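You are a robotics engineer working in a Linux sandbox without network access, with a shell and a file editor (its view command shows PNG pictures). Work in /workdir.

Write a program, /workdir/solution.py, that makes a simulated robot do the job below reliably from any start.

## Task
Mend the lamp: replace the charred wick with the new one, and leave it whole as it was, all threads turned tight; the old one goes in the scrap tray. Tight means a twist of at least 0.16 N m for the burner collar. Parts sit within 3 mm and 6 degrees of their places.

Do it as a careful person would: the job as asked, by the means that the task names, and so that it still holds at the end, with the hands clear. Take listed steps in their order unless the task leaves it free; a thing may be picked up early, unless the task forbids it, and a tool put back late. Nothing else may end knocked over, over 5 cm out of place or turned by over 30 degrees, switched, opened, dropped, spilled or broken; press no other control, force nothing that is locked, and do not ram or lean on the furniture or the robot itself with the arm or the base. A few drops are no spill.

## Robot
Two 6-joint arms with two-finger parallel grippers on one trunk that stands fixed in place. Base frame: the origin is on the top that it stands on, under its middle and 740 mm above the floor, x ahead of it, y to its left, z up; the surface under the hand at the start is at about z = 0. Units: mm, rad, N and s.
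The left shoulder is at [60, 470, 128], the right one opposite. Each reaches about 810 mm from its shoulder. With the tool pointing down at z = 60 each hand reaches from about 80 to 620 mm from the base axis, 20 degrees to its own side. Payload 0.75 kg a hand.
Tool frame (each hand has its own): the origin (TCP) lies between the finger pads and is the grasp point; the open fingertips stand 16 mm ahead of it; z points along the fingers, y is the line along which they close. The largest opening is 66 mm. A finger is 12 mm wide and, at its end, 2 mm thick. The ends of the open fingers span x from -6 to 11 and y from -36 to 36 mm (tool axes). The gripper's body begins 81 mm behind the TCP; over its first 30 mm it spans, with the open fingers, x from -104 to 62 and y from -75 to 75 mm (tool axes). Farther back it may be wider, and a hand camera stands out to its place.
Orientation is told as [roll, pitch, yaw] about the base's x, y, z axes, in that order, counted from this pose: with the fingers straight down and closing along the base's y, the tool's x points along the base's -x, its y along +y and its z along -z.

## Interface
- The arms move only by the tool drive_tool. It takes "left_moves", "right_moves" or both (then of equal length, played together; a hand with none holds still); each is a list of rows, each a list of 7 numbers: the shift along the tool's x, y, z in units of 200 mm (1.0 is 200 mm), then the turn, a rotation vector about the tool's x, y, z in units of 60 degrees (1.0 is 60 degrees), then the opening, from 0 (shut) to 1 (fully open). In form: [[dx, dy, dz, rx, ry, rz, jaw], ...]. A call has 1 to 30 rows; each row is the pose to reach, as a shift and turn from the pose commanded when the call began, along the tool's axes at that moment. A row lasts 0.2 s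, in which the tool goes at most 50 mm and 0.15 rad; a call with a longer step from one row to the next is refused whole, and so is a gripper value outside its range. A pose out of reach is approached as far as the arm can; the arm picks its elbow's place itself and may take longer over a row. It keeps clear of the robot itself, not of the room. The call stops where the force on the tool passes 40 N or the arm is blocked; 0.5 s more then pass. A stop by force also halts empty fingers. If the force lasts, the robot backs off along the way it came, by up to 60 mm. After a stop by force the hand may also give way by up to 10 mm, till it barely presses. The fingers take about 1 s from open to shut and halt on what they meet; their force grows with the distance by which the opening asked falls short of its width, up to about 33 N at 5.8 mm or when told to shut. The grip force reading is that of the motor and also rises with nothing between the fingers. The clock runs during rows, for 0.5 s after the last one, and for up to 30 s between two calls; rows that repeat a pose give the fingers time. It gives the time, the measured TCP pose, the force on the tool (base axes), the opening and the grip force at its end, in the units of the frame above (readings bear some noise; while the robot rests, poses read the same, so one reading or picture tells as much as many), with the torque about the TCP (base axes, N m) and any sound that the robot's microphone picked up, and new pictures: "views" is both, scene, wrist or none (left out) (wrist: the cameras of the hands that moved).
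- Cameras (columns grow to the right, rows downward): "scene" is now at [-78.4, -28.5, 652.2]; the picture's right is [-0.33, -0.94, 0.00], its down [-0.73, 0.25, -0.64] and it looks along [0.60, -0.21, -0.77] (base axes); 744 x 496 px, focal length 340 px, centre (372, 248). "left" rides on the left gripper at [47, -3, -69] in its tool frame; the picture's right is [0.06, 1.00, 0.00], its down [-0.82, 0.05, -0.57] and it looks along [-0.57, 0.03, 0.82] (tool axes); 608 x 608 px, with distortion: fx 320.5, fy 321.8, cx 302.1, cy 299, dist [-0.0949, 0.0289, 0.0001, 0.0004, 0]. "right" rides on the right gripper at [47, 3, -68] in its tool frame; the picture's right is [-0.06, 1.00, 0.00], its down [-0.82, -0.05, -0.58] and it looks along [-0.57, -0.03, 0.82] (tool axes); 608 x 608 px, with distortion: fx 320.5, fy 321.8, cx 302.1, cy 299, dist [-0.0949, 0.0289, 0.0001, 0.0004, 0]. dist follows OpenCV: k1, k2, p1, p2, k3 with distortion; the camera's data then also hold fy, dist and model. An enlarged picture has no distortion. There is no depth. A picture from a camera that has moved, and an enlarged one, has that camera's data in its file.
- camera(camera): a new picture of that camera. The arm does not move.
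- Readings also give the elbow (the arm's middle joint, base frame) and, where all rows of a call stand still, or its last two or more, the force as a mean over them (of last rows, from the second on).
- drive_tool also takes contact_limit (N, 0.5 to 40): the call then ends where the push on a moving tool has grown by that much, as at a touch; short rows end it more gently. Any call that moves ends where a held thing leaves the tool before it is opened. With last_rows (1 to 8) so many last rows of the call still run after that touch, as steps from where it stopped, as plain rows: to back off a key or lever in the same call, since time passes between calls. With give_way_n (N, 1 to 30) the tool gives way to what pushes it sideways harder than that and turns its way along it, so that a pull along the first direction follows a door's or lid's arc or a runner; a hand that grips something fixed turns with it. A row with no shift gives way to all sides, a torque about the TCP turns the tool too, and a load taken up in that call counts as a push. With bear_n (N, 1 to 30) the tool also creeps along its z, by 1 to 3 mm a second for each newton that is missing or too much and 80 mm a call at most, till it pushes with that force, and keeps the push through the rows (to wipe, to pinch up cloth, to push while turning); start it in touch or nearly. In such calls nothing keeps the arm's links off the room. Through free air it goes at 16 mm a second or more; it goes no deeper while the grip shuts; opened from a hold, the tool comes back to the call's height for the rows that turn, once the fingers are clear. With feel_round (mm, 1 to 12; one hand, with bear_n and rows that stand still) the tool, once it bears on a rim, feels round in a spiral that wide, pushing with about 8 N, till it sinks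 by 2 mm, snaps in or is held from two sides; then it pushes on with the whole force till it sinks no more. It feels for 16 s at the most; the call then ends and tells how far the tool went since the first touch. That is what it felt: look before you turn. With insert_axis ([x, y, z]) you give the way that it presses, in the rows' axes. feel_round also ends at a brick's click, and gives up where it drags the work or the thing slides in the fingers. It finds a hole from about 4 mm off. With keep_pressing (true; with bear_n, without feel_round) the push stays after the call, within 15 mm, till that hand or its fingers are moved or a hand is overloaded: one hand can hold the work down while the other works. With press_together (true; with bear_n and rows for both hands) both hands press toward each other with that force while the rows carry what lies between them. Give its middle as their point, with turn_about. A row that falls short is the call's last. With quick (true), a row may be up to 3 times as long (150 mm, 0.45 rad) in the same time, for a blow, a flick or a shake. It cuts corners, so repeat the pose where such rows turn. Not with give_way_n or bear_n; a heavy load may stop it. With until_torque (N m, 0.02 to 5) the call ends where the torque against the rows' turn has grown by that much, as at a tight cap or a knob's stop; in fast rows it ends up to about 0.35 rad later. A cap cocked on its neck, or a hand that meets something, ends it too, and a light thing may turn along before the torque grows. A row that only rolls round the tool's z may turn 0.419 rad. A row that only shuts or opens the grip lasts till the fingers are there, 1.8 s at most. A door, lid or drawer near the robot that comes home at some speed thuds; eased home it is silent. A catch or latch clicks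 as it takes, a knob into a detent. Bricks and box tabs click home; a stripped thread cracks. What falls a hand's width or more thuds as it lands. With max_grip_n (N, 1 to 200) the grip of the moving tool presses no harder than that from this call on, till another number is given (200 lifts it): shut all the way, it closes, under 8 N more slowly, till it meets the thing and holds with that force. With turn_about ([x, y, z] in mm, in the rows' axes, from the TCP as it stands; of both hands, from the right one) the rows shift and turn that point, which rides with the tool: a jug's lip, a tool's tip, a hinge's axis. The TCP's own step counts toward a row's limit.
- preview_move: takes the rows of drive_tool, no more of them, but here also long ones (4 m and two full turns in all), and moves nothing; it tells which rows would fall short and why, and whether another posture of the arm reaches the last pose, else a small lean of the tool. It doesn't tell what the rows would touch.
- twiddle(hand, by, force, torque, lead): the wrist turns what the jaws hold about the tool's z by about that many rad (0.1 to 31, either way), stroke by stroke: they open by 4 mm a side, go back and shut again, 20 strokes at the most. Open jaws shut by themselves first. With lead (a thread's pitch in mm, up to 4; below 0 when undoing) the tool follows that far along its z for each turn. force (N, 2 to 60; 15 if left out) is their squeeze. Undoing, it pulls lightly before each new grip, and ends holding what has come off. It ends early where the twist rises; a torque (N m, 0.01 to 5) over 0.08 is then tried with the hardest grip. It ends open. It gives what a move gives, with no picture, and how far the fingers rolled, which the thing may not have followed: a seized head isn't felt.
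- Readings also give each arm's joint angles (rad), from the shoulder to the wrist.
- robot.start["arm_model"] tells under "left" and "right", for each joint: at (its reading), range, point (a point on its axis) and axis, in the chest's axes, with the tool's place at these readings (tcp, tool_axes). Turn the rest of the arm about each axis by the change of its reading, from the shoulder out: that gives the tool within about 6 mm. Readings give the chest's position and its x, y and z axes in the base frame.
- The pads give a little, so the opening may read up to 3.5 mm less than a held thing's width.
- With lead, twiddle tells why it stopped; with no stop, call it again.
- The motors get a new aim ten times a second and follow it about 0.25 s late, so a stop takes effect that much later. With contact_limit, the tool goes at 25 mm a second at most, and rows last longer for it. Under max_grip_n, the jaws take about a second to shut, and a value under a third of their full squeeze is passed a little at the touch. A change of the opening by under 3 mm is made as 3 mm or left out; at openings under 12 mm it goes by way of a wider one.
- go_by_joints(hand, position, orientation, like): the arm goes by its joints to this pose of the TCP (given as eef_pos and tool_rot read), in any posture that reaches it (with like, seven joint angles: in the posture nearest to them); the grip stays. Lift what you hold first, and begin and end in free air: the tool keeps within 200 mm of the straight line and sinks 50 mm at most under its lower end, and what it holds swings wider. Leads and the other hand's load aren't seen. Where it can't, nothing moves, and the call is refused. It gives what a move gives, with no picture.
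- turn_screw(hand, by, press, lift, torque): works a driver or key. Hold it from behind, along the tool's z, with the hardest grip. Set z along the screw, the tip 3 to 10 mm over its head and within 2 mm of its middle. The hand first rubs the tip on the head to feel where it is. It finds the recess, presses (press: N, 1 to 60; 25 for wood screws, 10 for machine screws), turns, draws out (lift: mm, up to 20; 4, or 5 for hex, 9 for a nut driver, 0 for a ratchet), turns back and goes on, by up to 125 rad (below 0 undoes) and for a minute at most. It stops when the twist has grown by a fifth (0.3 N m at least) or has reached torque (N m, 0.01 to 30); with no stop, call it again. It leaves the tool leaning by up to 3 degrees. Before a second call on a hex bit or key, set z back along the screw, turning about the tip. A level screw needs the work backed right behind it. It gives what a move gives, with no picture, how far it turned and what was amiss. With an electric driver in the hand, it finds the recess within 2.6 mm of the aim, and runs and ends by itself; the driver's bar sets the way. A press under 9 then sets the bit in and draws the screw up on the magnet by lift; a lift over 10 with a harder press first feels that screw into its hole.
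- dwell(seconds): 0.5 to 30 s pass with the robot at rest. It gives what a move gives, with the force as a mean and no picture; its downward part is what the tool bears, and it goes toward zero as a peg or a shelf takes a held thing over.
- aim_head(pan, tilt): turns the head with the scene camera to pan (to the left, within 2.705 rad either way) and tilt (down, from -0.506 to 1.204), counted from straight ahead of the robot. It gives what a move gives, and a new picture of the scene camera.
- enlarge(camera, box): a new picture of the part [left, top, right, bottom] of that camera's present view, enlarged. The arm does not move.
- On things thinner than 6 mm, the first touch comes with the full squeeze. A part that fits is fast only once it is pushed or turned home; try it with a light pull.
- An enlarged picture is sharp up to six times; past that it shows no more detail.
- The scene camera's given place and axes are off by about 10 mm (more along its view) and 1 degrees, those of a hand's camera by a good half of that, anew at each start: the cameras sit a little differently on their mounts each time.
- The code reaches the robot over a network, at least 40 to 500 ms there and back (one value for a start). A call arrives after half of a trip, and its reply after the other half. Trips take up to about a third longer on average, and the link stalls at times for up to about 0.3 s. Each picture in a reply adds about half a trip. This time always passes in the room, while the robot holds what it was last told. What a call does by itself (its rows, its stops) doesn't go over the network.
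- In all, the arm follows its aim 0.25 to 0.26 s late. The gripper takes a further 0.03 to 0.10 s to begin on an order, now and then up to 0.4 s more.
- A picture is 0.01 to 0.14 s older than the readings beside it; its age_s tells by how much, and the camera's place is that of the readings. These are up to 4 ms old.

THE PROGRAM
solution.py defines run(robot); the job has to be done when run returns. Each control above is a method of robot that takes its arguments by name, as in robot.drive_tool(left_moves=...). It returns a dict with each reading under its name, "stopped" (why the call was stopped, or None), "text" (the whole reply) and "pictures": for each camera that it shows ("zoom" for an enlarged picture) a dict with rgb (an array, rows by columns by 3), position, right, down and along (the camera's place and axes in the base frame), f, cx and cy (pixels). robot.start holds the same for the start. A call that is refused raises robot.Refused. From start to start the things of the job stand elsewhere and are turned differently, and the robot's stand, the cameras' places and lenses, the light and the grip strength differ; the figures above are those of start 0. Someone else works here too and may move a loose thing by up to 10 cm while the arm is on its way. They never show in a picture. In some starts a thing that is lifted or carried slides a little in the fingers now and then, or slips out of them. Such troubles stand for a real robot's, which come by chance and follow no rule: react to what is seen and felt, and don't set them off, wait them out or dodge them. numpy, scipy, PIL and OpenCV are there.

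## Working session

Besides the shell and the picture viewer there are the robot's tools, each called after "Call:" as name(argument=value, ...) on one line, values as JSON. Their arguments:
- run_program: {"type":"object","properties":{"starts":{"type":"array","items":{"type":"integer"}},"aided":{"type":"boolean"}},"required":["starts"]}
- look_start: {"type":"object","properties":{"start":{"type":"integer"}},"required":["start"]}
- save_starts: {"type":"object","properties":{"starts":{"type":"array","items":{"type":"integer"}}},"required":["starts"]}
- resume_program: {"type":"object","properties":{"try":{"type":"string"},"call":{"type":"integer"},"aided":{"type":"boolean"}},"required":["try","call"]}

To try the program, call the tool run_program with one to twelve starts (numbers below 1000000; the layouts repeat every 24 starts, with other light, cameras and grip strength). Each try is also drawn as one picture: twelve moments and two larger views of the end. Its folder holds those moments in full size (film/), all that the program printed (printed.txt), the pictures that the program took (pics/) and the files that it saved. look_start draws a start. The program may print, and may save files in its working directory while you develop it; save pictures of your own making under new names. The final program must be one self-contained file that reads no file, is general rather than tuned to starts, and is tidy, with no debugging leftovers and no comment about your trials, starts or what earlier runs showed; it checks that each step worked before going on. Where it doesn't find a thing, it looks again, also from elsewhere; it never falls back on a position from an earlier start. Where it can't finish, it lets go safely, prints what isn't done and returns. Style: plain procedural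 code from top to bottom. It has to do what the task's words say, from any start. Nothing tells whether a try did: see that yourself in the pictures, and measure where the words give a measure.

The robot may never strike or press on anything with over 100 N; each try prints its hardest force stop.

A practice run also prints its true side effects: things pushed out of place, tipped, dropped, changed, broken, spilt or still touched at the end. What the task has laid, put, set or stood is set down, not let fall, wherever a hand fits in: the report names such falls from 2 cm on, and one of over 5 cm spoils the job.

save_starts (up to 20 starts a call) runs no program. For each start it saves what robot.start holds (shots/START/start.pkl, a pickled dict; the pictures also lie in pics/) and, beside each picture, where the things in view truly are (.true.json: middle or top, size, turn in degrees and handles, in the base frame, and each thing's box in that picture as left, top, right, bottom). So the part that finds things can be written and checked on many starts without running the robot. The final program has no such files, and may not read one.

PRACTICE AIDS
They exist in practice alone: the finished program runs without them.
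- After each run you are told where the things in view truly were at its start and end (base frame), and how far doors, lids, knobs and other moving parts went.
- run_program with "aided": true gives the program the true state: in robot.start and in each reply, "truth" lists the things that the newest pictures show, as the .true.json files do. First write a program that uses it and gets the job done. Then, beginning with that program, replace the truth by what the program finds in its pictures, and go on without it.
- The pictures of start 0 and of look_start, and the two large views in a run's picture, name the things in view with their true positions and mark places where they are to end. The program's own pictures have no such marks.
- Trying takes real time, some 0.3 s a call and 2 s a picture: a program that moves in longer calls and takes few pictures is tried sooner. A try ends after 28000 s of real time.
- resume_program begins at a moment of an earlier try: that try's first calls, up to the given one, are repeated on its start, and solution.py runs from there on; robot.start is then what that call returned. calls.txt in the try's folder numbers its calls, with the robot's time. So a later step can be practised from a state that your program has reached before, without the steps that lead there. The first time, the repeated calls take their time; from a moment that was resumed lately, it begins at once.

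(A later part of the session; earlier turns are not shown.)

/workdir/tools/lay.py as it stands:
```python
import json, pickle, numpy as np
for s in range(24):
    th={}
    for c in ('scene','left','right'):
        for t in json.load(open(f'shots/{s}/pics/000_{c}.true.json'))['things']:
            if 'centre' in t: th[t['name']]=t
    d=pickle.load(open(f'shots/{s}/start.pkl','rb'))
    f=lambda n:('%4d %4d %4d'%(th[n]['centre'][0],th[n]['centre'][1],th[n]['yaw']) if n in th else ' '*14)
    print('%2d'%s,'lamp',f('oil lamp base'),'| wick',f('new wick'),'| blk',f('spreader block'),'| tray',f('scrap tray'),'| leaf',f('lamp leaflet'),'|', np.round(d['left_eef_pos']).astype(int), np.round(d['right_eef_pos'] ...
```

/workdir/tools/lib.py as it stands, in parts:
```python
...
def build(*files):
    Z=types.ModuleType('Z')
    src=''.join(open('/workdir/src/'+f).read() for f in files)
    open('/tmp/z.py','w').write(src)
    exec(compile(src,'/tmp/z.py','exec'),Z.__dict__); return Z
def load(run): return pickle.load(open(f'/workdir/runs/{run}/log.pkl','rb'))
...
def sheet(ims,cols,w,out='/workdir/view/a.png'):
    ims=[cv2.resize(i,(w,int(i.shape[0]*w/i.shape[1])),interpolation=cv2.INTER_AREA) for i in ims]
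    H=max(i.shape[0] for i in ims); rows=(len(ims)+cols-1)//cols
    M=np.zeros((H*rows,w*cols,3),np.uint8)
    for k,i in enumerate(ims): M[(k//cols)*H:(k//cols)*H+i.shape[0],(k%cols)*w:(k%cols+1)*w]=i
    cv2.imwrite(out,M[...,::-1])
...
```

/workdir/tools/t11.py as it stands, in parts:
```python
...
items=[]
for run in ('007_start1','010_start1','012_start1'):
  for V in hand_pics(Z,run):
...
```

```bash
cd /workdir; cat src/d_arm.py; cat src/dev.py src/ex.py; cat tools/mk.sh tools/lib.py tools/state.py
```

```text
# ---------------------------------------------------------------- the arms

def command(name, **arguments):
    """Calls the robot and keeps the newest readings."""
    reply = getattr(S.robot, name)(**arguments)
    if "left_eef_pos" in reply:
        S.readings = reply
    return reply


def read_joints(hand):
    return np.array(S.readings[hand + "_joint angles"], float)[[0, 1, 3, 4, 5, 6]]


def width(hand):
    return float(S.readings[hand + "_grip_width"])


def true_pose(hand, q, errors=None):
    """Where the tool is for joint readings: errors holds six joint offsets, two sags and a shift in x and y."""
    errors = S.arm[hand].errors if errors is None else errors
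    p, axes, _ = forward(hand, q + joint_errors(q, errors))
    return p + at(errors[8:], 0), axes


def joint_errors(q, errors):
    fore = np.sin(q[1] + q[2])
    return errors[:6] + [0, errors[6] * (np.sin(q[1] + ELBOW_SKEW) + 0.6 * fore - 1), errors[7] * (fore - 1), 0, 0, 0]


def joints_for(hand, p, axes):
    """The joint readings at which the tool truly has a pose."""
    errors = S.arm[hand].errors
    q = inverse(hand, p - at(errors[8:], 0), axes)
    return q - joint_errors(q, errors)


def tool(hand):
    return true_pose(hand, read_joints(hand))


def set_up_arm(hand):
    q = read_joints(hand)
    S.arm[hand] = SimpleNamespace(errors=np.zeros(10), mount=nominal_mount(hand), sights=[], aim=q, jaw=1.0, held=None,
                                  lag={1: FRICTION_LAG.copy(), -1: -FRICTION_LAG})


def send(hand, aims, jaws=None, **options):
    """Drives through joint aims, a row each; returns why it was stopped, if it was."""
    arm = S.arm[hand]
    for first in range(0, len(aims), 30):
        p0, axes0, _ = forward(hand, arm.aim)
        rows = []
        for k, q in enumerate(aims[first:first + 30], first):
            p, axes, _ = forward(hand, q)
            rows.append([*(axes0.T @ (p - p0) / 200).tolist(), *(rotvec(axes0.T @ axes) / np.radians(60)).tolist(),
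                         float(arm.jaw if jaws is None else jaws[k])])
        reply = command("drive_tool", **{hand + "_moves": rows}, views="none", **options)
        if reply["stopped"]:
            arm.aim = read_joints(hand) + (arm.lag[1] + arm.lag[-1]) / 2
            return reply["stopped"]
        arm.aim = q
    return None


def follow(hand, path, learn=True, **options):
    """Drives through joint readings, each joint's aim set ahead by its friction."""
    arm = S.arm[hand]
    start = q = read_joints(hand)
    aims, way, travel = [], np.zeros(6), np.zeros(6)
    ahead = np.clip(arm.aim - q, arm.lag[-1], arm.lag[1])
    for target in path:
        moving = np.abs(target - q) > 0.0011
        now = np.where(moving, np.sign(target - q), way)
        travel = np.where(now == way, travel, 0) + moving * np.abs(target - q)
        way, q = now, np.where(moving, target, q)
        ahead = np.where(way > 0, arm.lag[1], np.where(way < 0, arm.lag[-1], ahead))
        aims.append(q + ahead)
    stopped = send(hand, aims, **options)
    if learn and not stopped:
        end = read_joints(hand)
        for j in np.flatnonzero(way):
            sign = int(way[j])
            change = np.clip(arm.aim[j] - end[j] - arm.lag[sign][j], -0.02, 0.02)
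            if travel[j] > 0.02:
                arm.lag[-sign][j] += 0.4 * change
            arm.lag[sign][j] += change if abs(end[j] - start[j]) < 0.001 else 0.7 * change
            if sign * (arm.lag[sign][j] - arm.lag[-sign][j]) < FRICTION_LAG[j] * 0.5:
                arm.lag[-sign][j] = arm.lag[sign][j] - sign * FRICTION_LAG[j] * 0.5
    return stopped


def line(hand, start, end, speed):
    """Joint readings along a straight move between two poses, eased at both ends; speed is in mm a row."""
    (p0, axes0), (p1, axes1) = start, end
    swing = rotvec(posture(hand, p1).T @ axes1 @ (posture(hand, p0).T @ axes0).T)
    size = max(np.linalg.norm(p1 - p0), 300 * np.linalg.norm(swing), 300 * np.linalg.norm(rotvec(axes1 @ axes0.T)))
    count = int(np.ceil(size / speed * 1.3)) + 1
    pace = np.minimum(1, np.minimum(np.arange(count) + 1, count - np.arange(count)) / 3)
    path = []
    for share in np.cumsum(pace) / pace.sum():
        p = p0 + share * (p1 - p0)
        path.append(joints_for(hand, p, posture(hand, p) @ turn(share * swing) @ posture(hand, p0).T @ axes0))
    return path


def move(hand, poses, speed=28.0, within=None, **options):
    """Moves through poses (TCP, axes) in free air and, with within (mm), settles that near to the last."""
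    path, start = [], tool(hand)
    for pose in poses:
        path += line(hand, start, pose, speed)
        start = pose
    stopped = follow(hand, path, **options)
    for _ in range(4 if within else 0):
        p, axes = tool(hand)
        if stopped or (np.linalg.norm(p - start[0]) < within and 150 * np.linalg.norm(rotvec(axes @ start[1].T)) < within):
            break
        stopped = follow(hand, path[-1:])
    if stopped:
        raise Trouble(f"the {hand} arm was stopped: {stopped}")


def set_jaws(hand, opening, force=None):
    arm = S.arm[hand]
    arm.jaw = float(np.clip(opening / FULL_OPEN, 0, 1))
    send(hand, [arm.aim], **({} if force is None else {"max_grip_n": force}))


def in_world(hand, pic):
    """A hand camera's picture with the camera's true pose, the tool's pose and the fingers' mask."""
    position, axes = nominal_mount(hand)
    read_axes = camera_axes(pic) @ axes.T
    q = inverse(hand, pic["position"] - read_axes @ position, read_axes)
    p, tool_axes = true_pose(hand, q)
    position, axes = S.arm[hand].mount
    pic = placed(prepared(pic), p + tool_axes @ position, tool_axes @ axes)
    return dict(pic, q=q, tool=(p, tool_axes), fingers=finger_mask(pic, p, tool_axes, width(hand)))


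def look(hand):
    return in_world(hand, command("camera", camera=hand)["pictures"][hand])


def calibrate_mount(hand):
    """Finds how the camera sits on the hand from a picture of the open fingers."""
    pic = prepared(command("camera", camera=hand)["pictures"][hand])
    guesses = [(0, 0, 0), (9, 0, 0), (-9, 0, 0), (0, 0, 9), (0, 0, -9), (0, 7, 0), (0, -7, 0)]
    quality, position, axes = max((fit_mount(hand, pic, width(hand), g) for g in guesses), key=lambda fit: fit[0])
    S.arm[hand].mount = position, axes
    return quality


def add_sight(hand, pic, fit, lamp):
    """Learns the arm's errors anew from all its sights of the lamp."""
    arm, (p, axes) = S.arm[hand], pic["tool"]
    arm.sights.append((pic["q"], axes.T @ (fit.o + 70 * fit.a - p), axes.T @ fit.a, at(lamp, 70)))
    usual = np.array([0, 0, 0, 0, 0, 0, 0.002, 0.008, 0, 0])
    spread = np.array([0.025, 0.015, 0.015, 0.06, 0.035, 0.05, 0.003, 0.006, 8, 8])

    def misfit(x):
        errors, rows = usual + x * spread, [x]
        for q, middle, axis, place in arm.sights:
            p, axes = true_pose(hand, q, errors)
            rows += [(p + axes @ middle - place) / 0.5, (axes @ axis)[:2] / 0.004]
        return np.concatenate(rows)

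    best = least_squares(misfit, (arm.errors - usual) / spread)
    arm.errors = usual + best.x * spread
    return float(np.abs(best.fun[10:]).max())


import pickle
LOG=[]; TRUTH={}; TAG=['']
_command=command
def note_truth(r):
    for t in r.get('truth') or []:
        if 'centre' in t: TRUTH[t['name']]=t
def command(name,**kw):
    r=_command(name,**kw); note_truth(r)
    LOG.append(dict(name=name,tag=TAG[0],kw=kw,r={k:v for k,v in r.items() if k!='pictures'},pics=r.get('pictures',{}),state={k:v for k,v in S.readings.items() if k not in('pictures','text')},truth=dict(TRUTH),
        arm={h:dict(errors=a.errors.copy(),mount=a.mount,aim=a.aim.copy(),jaw=a.jaw) for h,a in S.arm.items()}))
    if r.get('stopped'): say('STOPPED',name,r['stopped'])
    return r
OUT=[]
def say(*a):
    np.set_printoptions(suppress=True,precision=2,linewidth=200)
    OUT.append('[%d %.0fs] '%(len(LOG),S.readings['t'])+' '.join(('%.2f'%x if isinstance(x,float) else str(x)) for x in a))
def save():
    pickle.dump(LOG,open('log.pkl','wb')); open('say.txt','w').write('\n'.join(OUT)+'\n')
def T(n): return np.array(TRUTH[n]['centre'],float)
def tr(n): t=TRUTH[n]; return (t['centre'],t['yaw'],t['tilt'])
def show(h,tag=''):
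    r=S.readings; p,R=tool(h)
    say(tag,p,'F',r[h+'_wrist_force'],'T',r[h+'_torque'],'w',r[h+'_grip_width'],r[h+'_finger_force'])
def szoom(P,half=70):
    u=project(S.robot.start['pictures']['scene'],P)
    return command('enlarge',camera='scene',box=[int(u[0]-half*1.5),int(u[1]-half),int(u[0]+half*1.5),int(u[1]+half)])
def P(h,xy,z,pitch=0,spin=0): return at(xy,z),posture(h,xy,pitch,spin)
def shots(h,tag,zoom=None):
    TAG[0]=tag; pic=look(h)
    if zoom is not None: command('enlarge',camera='scene',box=zoom)
    TAG[0]=''
    return pic
def run(robot):
    try: job(robot)
    except Exception:
        import traceback; say(traceback.format_exc())
    save()
def roll(h,deg,step=0.3,**kw):
    a=S.arm[h]; d=np.radians(deg); n=int(np.ceil(abs(d)/step))
    return send(h,[a.aim+np.eye(6)[5]*SIDE[h]*d*(k+1)/n for k in range(n)],**kw)
def st(h,tag=''):
    r=S.readings; q=read_joints(h)
    say(tag,tool(h)[0],'Fz',r[h+'_wrist_force'][2],'Tz',r[h+'_torque'][2],'spin %.1f lag %.0f'%(np.degrees(q[5])*SIDE[h],1000*(S.arm[h].aim[5]-q[5])*SIDE[h]),'w',r[h+'_grip_width'],r[h+'_finger_force'])
def zoom(h,pic,P,r,tag):
    u=project(pic,P); half=max(51,r*pic['f']/np.linalg.norm(P-pic['position'])*1.25)
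    u=np.clip(u,half,607-half)
    TAG[0]=tag; z=command('enlarge',camera=h,box=[int(u[0]-half),int(u[1]-half),int(u[0]+half),int(u[1]+half)]); TAG[0]=''
    return in_world(h,z['pictures']['zoom'])
def views(h,Pt,r,tag,specs,safe=230):
    u=outward(h,Pt)
    for d,dz,pt,sp in specs:
        w=turn(-UP*np.radians(sp))@u
        p=Pt-w*d+UP*dz
        now=tool(h)
        if gap(now[0],p)>110: move(h,[(at(now[0],safe),now[1]),P(h,p,safe,pt,sp)])
        move(h,[P(h,p,p[2],pt,sp)])
        TAG[0]='wide '+tag; pic=look(h); zoom(h,pic,Pt,r,tag)
#!/bin/bash
cd /workdir/src; cat a_const.py a2_shapes.py b_geom.py c_see.py d_arm.py "$@" > ../solution.py; python3 -m py_compile ../solution.py
import sys,pickle,numpy as np,cv2,types
sys.path.insert(0,'/workdir/tools')
np.set_printoptions(suppress=True,precision=2,linewidth=200)
def build(*files):
    Z=types.ModuleType('Z')
    src=''.join(open('/workdir/src/'+f).read() for f in files)
    open('/tmp/z.py','w').write(src)
    exec(compile(src,'/tmp/z.py','exec'),Z.__dict__); return Z
def load(run): return pickle.load(open(f'/workdir/runs/{run}/log.pkl','rb'))
def hand_pics(Z,run):
    for k,e in enumerate(load(run)):
        for c,p in e['pics'].items():
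            h=e['kw'].get('camera',c)
            if 'rgb' not in p or h=='scene': continue
            Z.S.readings=e['state']; Z.S.arm={x:types.SimpleNamespace(**a) for x,a in e['arm'].items()}
            yield dict(pic=Z.in_world(h,p),tag=e['tag'],zoom=c=='zoom',hand=h,truth=e['truth'],k=k,run=run,state=e['state'])
def overlay(pic,e,w=None,scale=1,box=None,text=''):
    im=cv2.resize(pic['rgb'],None,fx=scale,fy=scale,interpolation=cv2.INTER_CUBIC).copy()
    for i,(x,y) in enumerate(e['uv']):
        c=(255,0,255) if w is None else ((0,255,0) if w[i]>.3 else (255,0,0))
        cv2.circle(im,(int(((x+.5)*scale-.5)*16),int(((y+.5)*scale-.5)*16)),14,c,-1,cv2.LINE_AA,4)
    if box is not None: im=im[int(box[1]*scale):int(box[3]*scale),int(box[0]*scale):int(box[2]*scale)].copy()
    cv2.putText(im,text,(3,14),0,.45,(0,255,255),1,cv2.LINE_AA)
    return im
def sheet(ims,cols,w,out='/workdir/view/a.png'):
    ims=[cv2.resize(i,(w,int(i.shape[0]*w/i.shape[1])),interpolation=cv2.INTER_AREA) for i in ims]
    H=max(i.shape[0] for i in ims); rows=(len(ims)+cols-1)//cols
    M=np.zeros((H*rows,w*cols,3),np.uint8)
    for k,i in enumerate(ims): M[(k//cols)*H:(k//cols)*H+i.shape[0],(k%cols)*w:(k%cols+1)*w]=i
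    cv2.imwrite(out,M[...,::-1])
def shot(s):
    import json
    th={}
    for c in ('scene','left','right'):
        for t in json.load(open(f'/workdir/shots/{s}/pics/000_{c}.true.json'))['things']:
            if 'centre' in t: th[t['name']]=t
    return pickle.load(open(f'/workdir/shots/{s}/start.pkl','rb')),th
import sys,pickle,numpy as np
run=sys.argv[1]; k=int(sys.argv[2]) if len(sys.argv)>2 else -1
e=pickle.load(open(f'/workdir/runs/{run}/log.pkl','rb'))[k]
sys.path.insert(0,'/workdir'); import solution as Z
if e['name']=='drive_tool':
    for h in Z.HANDS:
        if h+'_moves' in e['kw']:
            r=np.array(e['kw'][h+'_moves'][-1]); p,R,_=Z.forward(h,e['arm'][h]['aim']); e['arm'][h]['aim']=Z.inverse(h,p+R@r[:3]*200,R@Z.turn(r[3:6]*np.radians(60)))
st={h:dict(errors=a['errors'].tolist(),mount=[a['mount'][0].tolist(),a['mount'][1].tolist()],aim=a['aim'].tolist(),jaw=a.get('jaw',1.0)) for h,a in e['arm'].items()}
rd={k:(v.tolist() if hasattr(v,'tolist') else v) for k,v in e['state'].items() if k!='truth'}
open('/workdir/src/resume.py','w').write(f'''
def restore(robot):
    S.robot=robot; S.readings={rd!r}; S.arm={{}}; TRUTH.update({e['truth']!r})
    for h,a in {st!r}.items():
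        set_up_arm(h); S.arm[h].errors=np.array(a['errors']); S.arm[h].mount=tuple(np.array(x) for x in a['mount']); S.arm[h].aim=np.array(a['aim']); S.arm[h].jaw=a['jaw']
''')
```

```bash
cd /workdir; cat src/e7.py; echo ------; cat src/e6.py; echo -----; cat src/e5.py | head -80; python3 tools/lay.py
```

```text
def job(robot):
    restore(robot); h='left'; L=np.array([238.5,97.7,0]); CO=np.array([293,396.,0]); WI=np.array([400,360.,0])
    views(h,at(CO,23),36,'collar',[(-20,60,0,0),(50,55,0,0),(60,25,20,90)])
    move(h,[P(h,CO,200),P(h,L,180)],within=.6); set_jaws(h,45); move(h,[P(h,L,138)],speed=5,within=.5); set_jaws(h,0,8); st(h,'wick'); shots(h,'grip wick')
    for z in (142,146,150): move(h,[P(h,L,z)],speed=3,learn=False); st(h)
    move(h,[P(h,L,210)],speed=4); shots(h,'lift wick'); st(h); say(tr('charred wick'),tr('oil lamp base'))
    dz=tool(h)[0][2]-(T('charred wick')[2]-27.5)
    move(h,[P(h,WI,210),P(h,WI,dz+10)],within=.7); move(h,[P(h,WI,dz-2)],speed=3); set_jaws(h,66); move(h,[P(h,WI,100)],speed=10); shots(h,'parked wick'); say(tr('charred wick'))
    views(h,at(WI,28),34,'old wick',[(-20,65,0,0),(50,55,0,0),(70,15,20,0)])
    views(h,at(L,113),36,'tube',[(-20,60,0,0),(50,55,0,0),(100,0,15,0)])
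    B=T('spreader block')
    move(h,[(at(tool(h)[0],200),tool(h)[1]),P(h,B,200),P(h,B,80)],within=.6); set_jaws(h,45); move(h,[P(h,B,46)],speed=5,within=.5); set_jaws(h,0,10); st(h,'spreader'); shots(h,'grip spreader')
    move(h,[P(h,B,80)],speed=4); X=np.array([300,0,230.]); move(h,[P(h,B,230),P(h,X,230,0,0)]); shots(h,'held spreader'); say(tr('flame spreader'),tool(h)[0])
    r='right'; u=outward(r,X)
    for d,z,pt in ((110,205,25),(100,235,5)):
        move(r,[P(r,X-u*220,300,10),P(r,X-u*d,z,pt)]); pic=look(r); zoom(r,pic,X-[0,0,25],40,'spreader held side')
    move(r,[P(r,X-u*220,300,10)])
------
def job(robot):
    restore(robot); h='left'; L=np.array([238.5,97.7,0]); CO=np.array([400,360.,0]); WI=np.array([290,380.,0])
    move(h,[P(h,L,165,0,-90)],speed=4); shots(h,'lift collar'); say(tr('burner collar'),tr('charred wick'),tr('oil lamp base'),tool(h)[0])
    dz=tool(h)[0][2]-(T('burner collar')[2]-23)
    move(h,[P(h,L,200,0,0)]); shots(h,'held collar')
    say('mount right',calibrate_mount('right'))
    move(h,[P(h,CO,200),P(h,CO,dz+10)],within=.7); move(h,[P(h,CO,dz-2)],speed=3); set_jaws(h,66); move(h,[P(h,CO,90)],speed=10); shots(h,'parked collar'); say(tr('burner collar'))
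    views(h,at(CO,23),36,'collar',[(-20,60,0,0),(50,55,0,0),(90,15,20,0)])
    views(h,at(L,113),36,'old wick seated',[(-20,60,0,0),(50,55,0,0),(100,0,15,0)])
    move(h,[P(h,L-outward(h,L)*100,180),P(h,L,180)],within=.6); set_jaws(h,45); move(h,[P(h,L,138)],speed=5,within=.5); set_jaws(h,0,8); st(h,'wick'); shots(h,'grip wick')
    for z in (142,146,150): move(h,[P(h,L,z)],speed=3,learn=False); st(h)
    move(h,[P(h,L,210)],speed=4); shots(h,'lift wick'); st(h); say(tr('charred wick'),tr('oil lamp base'))
    dz=tool(h)[0][2]-(T('charred wick')[2]-27.5)
    move(h,[P(h,WI,210),P(h,WI,dz+10)],within=.7); move(h,[P(h,WI,dz-2)],speed=3); set_jaws(h,66); move(h,[P(h,WI,100)],speed=10); shots(h,'parked wick'); say(tr('charred wick'))
    views(h,at(L,113),36,'tube',[(-20,60,0,0),(50,55,0,0),(100,0,15,0)])
    views(h,T('new wick'),32,'new wick',[(-20,65,0,0),(30,60,10,0),(60,20,30,0)])
    views(h,T('chimney gallery'),34,'gallery',[(-20,60,0,0),(50,55,0,0),(70,25,20,-60)])
    views(h,at(T('spreader block'),33),42,'spreader in block',[(-20,60,0,0),(50,55,0,0),(70,15,20,60)])
    views(h,T('glass chimney'),85,'chimney',[(0,130,0,0),(70,110,0,-30)],260)
    move(h,[(at(tool(h)[0],240),tool(h)[1]),P(h,T('spreader block'),200)])
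-----
def job(robot):
    restore(robot); h='left'; L=np.array([238.5,97.7,0])
    move(h,[P(h,L,140,0,90)],speed=20,within=.5)
    move(h,[P(h,L,104,0,90)],speed=5,within=.5)
    set_jaws(h,0,15); st(h,'gripped')
    for k in range(14):
        roll(h,-1); st(h)
    shots(h,'t'); say(tr('burner collar'),tr('oil lamp base'))
    roll(h,-166); st(h); shots(h,'t'); say(tr('burner collar'),tr('oil lamp base'))
    for k in range(10):
        z=tool(h)[0][2]
        move(h,[P(h,L,z+3,0,-90)],speed=3,learn=False); st(h,'pull'); shots(h,'pull'); say(tr('burner collar'),tr('oil lamp base'))
        if T('burner collar')[2]>116: break
        set_jaws(h,66); roll(h,180,.4); move(h,[P(h,L,104+.75*(k+1),0,90)],speed=3,within=.6); set_jaws(h,0); st(h,'grip')
        roll(h,-180); st(h,'rolled')
 0 lamp  338   31  -83 | wick  381 -114  149 | blk  400  220  -90 | tray  282 -198  -94 | leaf  596   -1  -99 | [274  90 308] [ 266 -112  308] []
 1 lamp  238   98  -91 | wick  168  -67  -29 | blk  350  220  -90 | tray  349 -234  -94 | leaf  578   92  -81 | [307 176 309] [277 -80 308] []
 2 lamp  231   56  -87 | wick  254  -74   91 | blk  350  220  -90 | tray  230 -264 -115 | leaf  617  -32  -87 | [267 110 308] [ 267 -109  308] []
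 3 lamp  249  171 -119 | wick  436  161  -55 | blk  400  270  -90 | tray  321 -200 -105 | leaf  631  149  -92 | [287 305 309] [ 301 -470  325] []
 4 lamp  319  123  -92 | wick  457  -30   14 | blk  400  270  -90 | tray  327 -202 -108 | leaf  616  230  -88 | [270 229 309] [ 300 -470  325] []
 5 lamp  333  107  -45 | wick  102  -67  -57 | blk  350  270  -90 | tray  340 -149 -116 | leaf  590   96  -97 | [290 202 309] [279 -74 308] []
 6 lamp  318   91 -105 | wick  237 -103  163 | blk  400  270  -90 | tray  359 -104 -125 | leaf  655  223  -87 | [307 176 308] [ 301 -470  325] []
 7 lamp  357  -43 -111 | wick   83  -75  112 | blk  350  170  -90 | tray  356 -233  -61 | leaf  594  112  -96 | [278  80 308] [ 301 -185  309] []
 8 lamp  281   49  -79 | wick  410   48 -156 | blk  400  270  -90 | tray  250 -229  -93 | leaf  613  206 -105 | [269 106 307] [ 256 -133  308] []
 9 lamp  363   78 -107 | wick  284 -104 -133 | blk  400  270  -90 | tray                | leaf  609  238  -93 | [292 200 308] [ 301 -470  325] []
10 lamp  373  137  -91 | wick  387   21   48 | blk  400  270  -90 | tray                | leaf  620  132  -89 | [273 225 309] [ 300 -470  325] []
11 lamp  255  101  -69 | wick  216 -132   77 | blk  300  270  -90 | tray  396 -194  -98 | leaf  539  197  -95 | [305 180 308] [276 -83 307] []
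12 lamp  207  104 -132 | wick  471  -29  -75 | blk  400  270  -90 | tray  332 -174  -73 | leaf  627  238  -79 | [309 282 309] [ 301 -470  325] []
13 lamp  331   61  -60 | wick  332  -70 -104 | blk  400  220  -90 | tray  267 -285  -54 | leaf  604  -20  -84 | [256 135 308] [ 266 -110  308] []
14 lamp  250   40 -105 | wick  410  -79  -84 | blk  350  220  -90 | tray  243 -214  -81 | leaf  567  -10  -84 | [260 127 308] [ 262 -121  333] []
15 lamp  362   55  -77 | wick  142   28   98 | blk  400  270  -90 | tray  287 -163   -8 | leaf  626  133  -82 | [270 103 308] [ 263 -119  308] []
16 lamp  259  101  -70 | wick  471  105   40 | blk  400  270  -90 | tray  329 -198  -81 | leaf                | [276 221 337] [279 -77 308] []
17 lamp  390  143  -93 | wick  202   30  -43 | blk  400  270  -90 | tray  284 -232 -105 | leaf  611  188  -92 | [270 230 309] [280 -72 307] []
18 lamp  413   99 -102 | wick  250  -14  173 | blk  400  270  -90 | tray  323 -216  -90 | leaf  676  102  -90 | [302 183 309] [274 -91 308] []
19 lamp  338   31  -72 | wick  149  -28  -41 | blk  400  170  -90 | tray  454 -188 -175 | leaf                | [262 122 308] [ 262 -120  308] []
20 lamp  396   78  -89 | wick  446 -122  -54 | blk  350  220  -90 | tray  193 -102   41 | leaf  600   41  -91 | [257 132 308] [282 -62 308] []
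21 lamp  421  137 -109 | wick  257  102  145 | blk  400  270  -90 | tray  166  -41  -49 | leaf  643  115  -90 | [294 198 309] [ 301 -470  325] []
22 lamp  303   37  -92 | wick  100  -10   48 | blk  400  270  -90 | tray  483 -124  -75 | leaf  595  222  -83 | [261 124 308] [276 -84 308] []
23 lamp  432  144  -98 | wick  290  130  126 | blk  400  270  -90 | tray                | leaf  649  158  -83 | [279 219 309] [ 301 -470  325] []
```

View /workdir/start0/pics/000_scene.png

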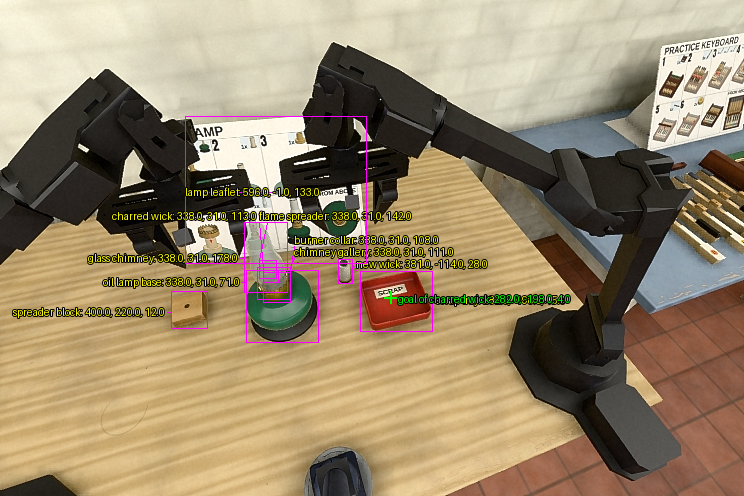

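```bash
cd /workdir; cat runs/012_start1/say.txt | head -60; cat shots/0/pics/000_scene.true.json | head -c 3000; ls runs/012_start1
```

```text
[23 545s] wick [237.55  97.69 136.85] Fz 0.40 Tz -0.01 spin 0.6 lag 2 w 24.00 6.00
[25 547s]  [238.71  97.53 143.85] Fz -4.50 Tz 0.05 spin 1.4 lag 2 w 24.00 6.00
[26 548s]  [238.03  97.08 145.91] Fz -1.30 Tz -0.03 spin 1.3 lag -9 w 24.00 5.50
[27 550s]  [238.16  96.8  151.38] Fz -5.70 Tz -0.02 spin 1.0 lag -2 w 24.00 5.70
[29 554s]  [237.86  98.39 212.22] Fz -4.00 Tz -0.01 spin 1.2 lag 5 w 24.00 5.80
[29 554s] ([238.0, 98.0, 188.0], -95.0, 0) ([238.0, 98.0, 71.0], -91.0, 0)
[38 571s] ([401.0, 359.0, 28.0], -48.0, 0)
[69 613s] spreader [351.37 220.1   48.45] Fz -0.30 Tz -0.03 spin 1.2 lag -5 w 27.80 8.40
[73 621s] ([298.0, 4.0, 204.0], -91.0, 1) [298.65   2.   227.71]
[79 632s] Traceback (most recent call last):
  File "solution.py", line 596, in run
    try: job(robot)
         ~~~^^^^^^^
  File "solution.py", line 636, in job
    move(r,[P(r,X-u*220,300,10)])
    ~~~~^^^^^^^^^^^^^^^^^^^^^^^^^
  File "solution.py", line 499, in move
    stopped = follow(hand, path, **options)
  File "solution.py", line 465, in follow
    stopped = send(hand, aims, **options)
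  File "solution.py", line 444, in send
    reply = command("drive_tool", **{hand + "_moves": rows}, views="none", **options)
  File "solution.py", line 565, in command
    r=_command(name,**kw); note_truth(r)
  File "solution.py", line 391, in command
    reply = getattr(S.robot, name)(**arguments)
           ~~~~~~~~~~~~^^
Refused: row 1 steps farther than a row can; nothing moved

{"time_s": 0.0, "things": [{"name": "oil lamp base", "centre": [338.0, 31.0, 71.0], "size": [140.0, 140.0, 141.0], "yaw": -83.0, "tilt": 0, "foot_top_z": [0.0, 141.0], "box": [246, 270, 318, 342]}, {"name": "new wick", "centre": [381.0, -114.0, 28.0], "size": [32.0, 30.0, 55.0], "yaw": 149.0, "tilt": 0, "foot_top_z": [0.0, 55.0], "box": [338, 259, 352, 283]}, {"name": "flame spreader", "centre": [338.0, 31.0, 142.0], "size": [29.0, 29.0, 37.0], "yaw": -83.0, "tilt": 0, "foot_top_z": [123.0, 160.0], "box": [259, 260, 276, 278]}, {"name": "chimney gallery", "centre": [338.0, 31.0, 111.0], "size": [58.0, 58.0, 24.0], "yaw": -84.0, "tilt": 0, "foot_top_z": [99.0, 123.0], "box": [257, 267, 290, 299]}, {"name": "glass chimney", "centre": [338.0, 31.0, 178.0], "size": [58.0, 58.0, 150.0], "yaw": -84.0, "tilt": 0, "foot_top_z": [103.0, 253.0], "box": [244, 222, 287, 292]}, {"name": "burner collar", "centre": [338.0, 31.0, 108.0], "size": [54.0, 54.0, 46.0], "yaw": -83.0, "tilt": 0, "foot_top_z": [85.0, 131.0], "box": [263, 272, 290, 302]}, {"name": "charred wick", "centre": [338.0, 31.0, 113.0], "size": [32.0, 30.0, 55.0], "yaw": -83.0, "tilt": 0, "foot_top_z": [85.0, 140.0], "box": [263, 270, 278, 282]}, {"name": "scrap tray", "top": [282.0, -198.0, 4.0], "size": [116.0, 96.0], "yaw": -94.0}, {"name": "scrap tray", "centre": [282.0, -198.0, 15.0], "size": [130.0, 110.0, 30.0], "yaw": -94.0, "tilt":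 0, "foot_top_z": [0.0, 30.0], "box": [360, 271, 432, 331]}, {"name": "spreader block", "centre": [400.0, 220.0, 12.0], "size": [60.0, 60.0, 24.0], "yaw": -90.0, "tilt": 0, "foot_top_z": [0.0, 24.0], "box": [171, 291, 207, 328]}, {"name": "lamp leaflet", "centre": [596.0, -1.0, 133.0], "size": [420.0, 193.0, 265.0], "yaw": -99.0, "tilt": 0, "foot_top_z": [0.0, 265.0], "box": [185, 116, 366, 263]}]}calls.txt
film
film.png
log.pkl
pics
printed.txt
say.txt
solution.py
```

```bash
cd /workdir; cat > /tmp/v.py <<'E'
from lib import *
Z=build('a_const.py','a2_shapes.py','b_geom.py','c_see.py','d_arm.py')
ims=[]
for run in ('008_start1','010_start1','012_start1'):
    for e in load(run):
        for c,p in e['pics'].items():
            if c=='left' and any(t in e['tag'] for t in ('grip','lift','held','parked')):
                im=p['rgb'].copy(); cv2.putText(im,run[:3]+' '+e['tag'],(5,30),0,1,(0,255,255),2); ims.append(im)
print(len(ims))
sheet(ims[:20],5,380)
E
cp /tmp/v.py tools/v.py; cd tools; python3 v.py
```

```text
11
```

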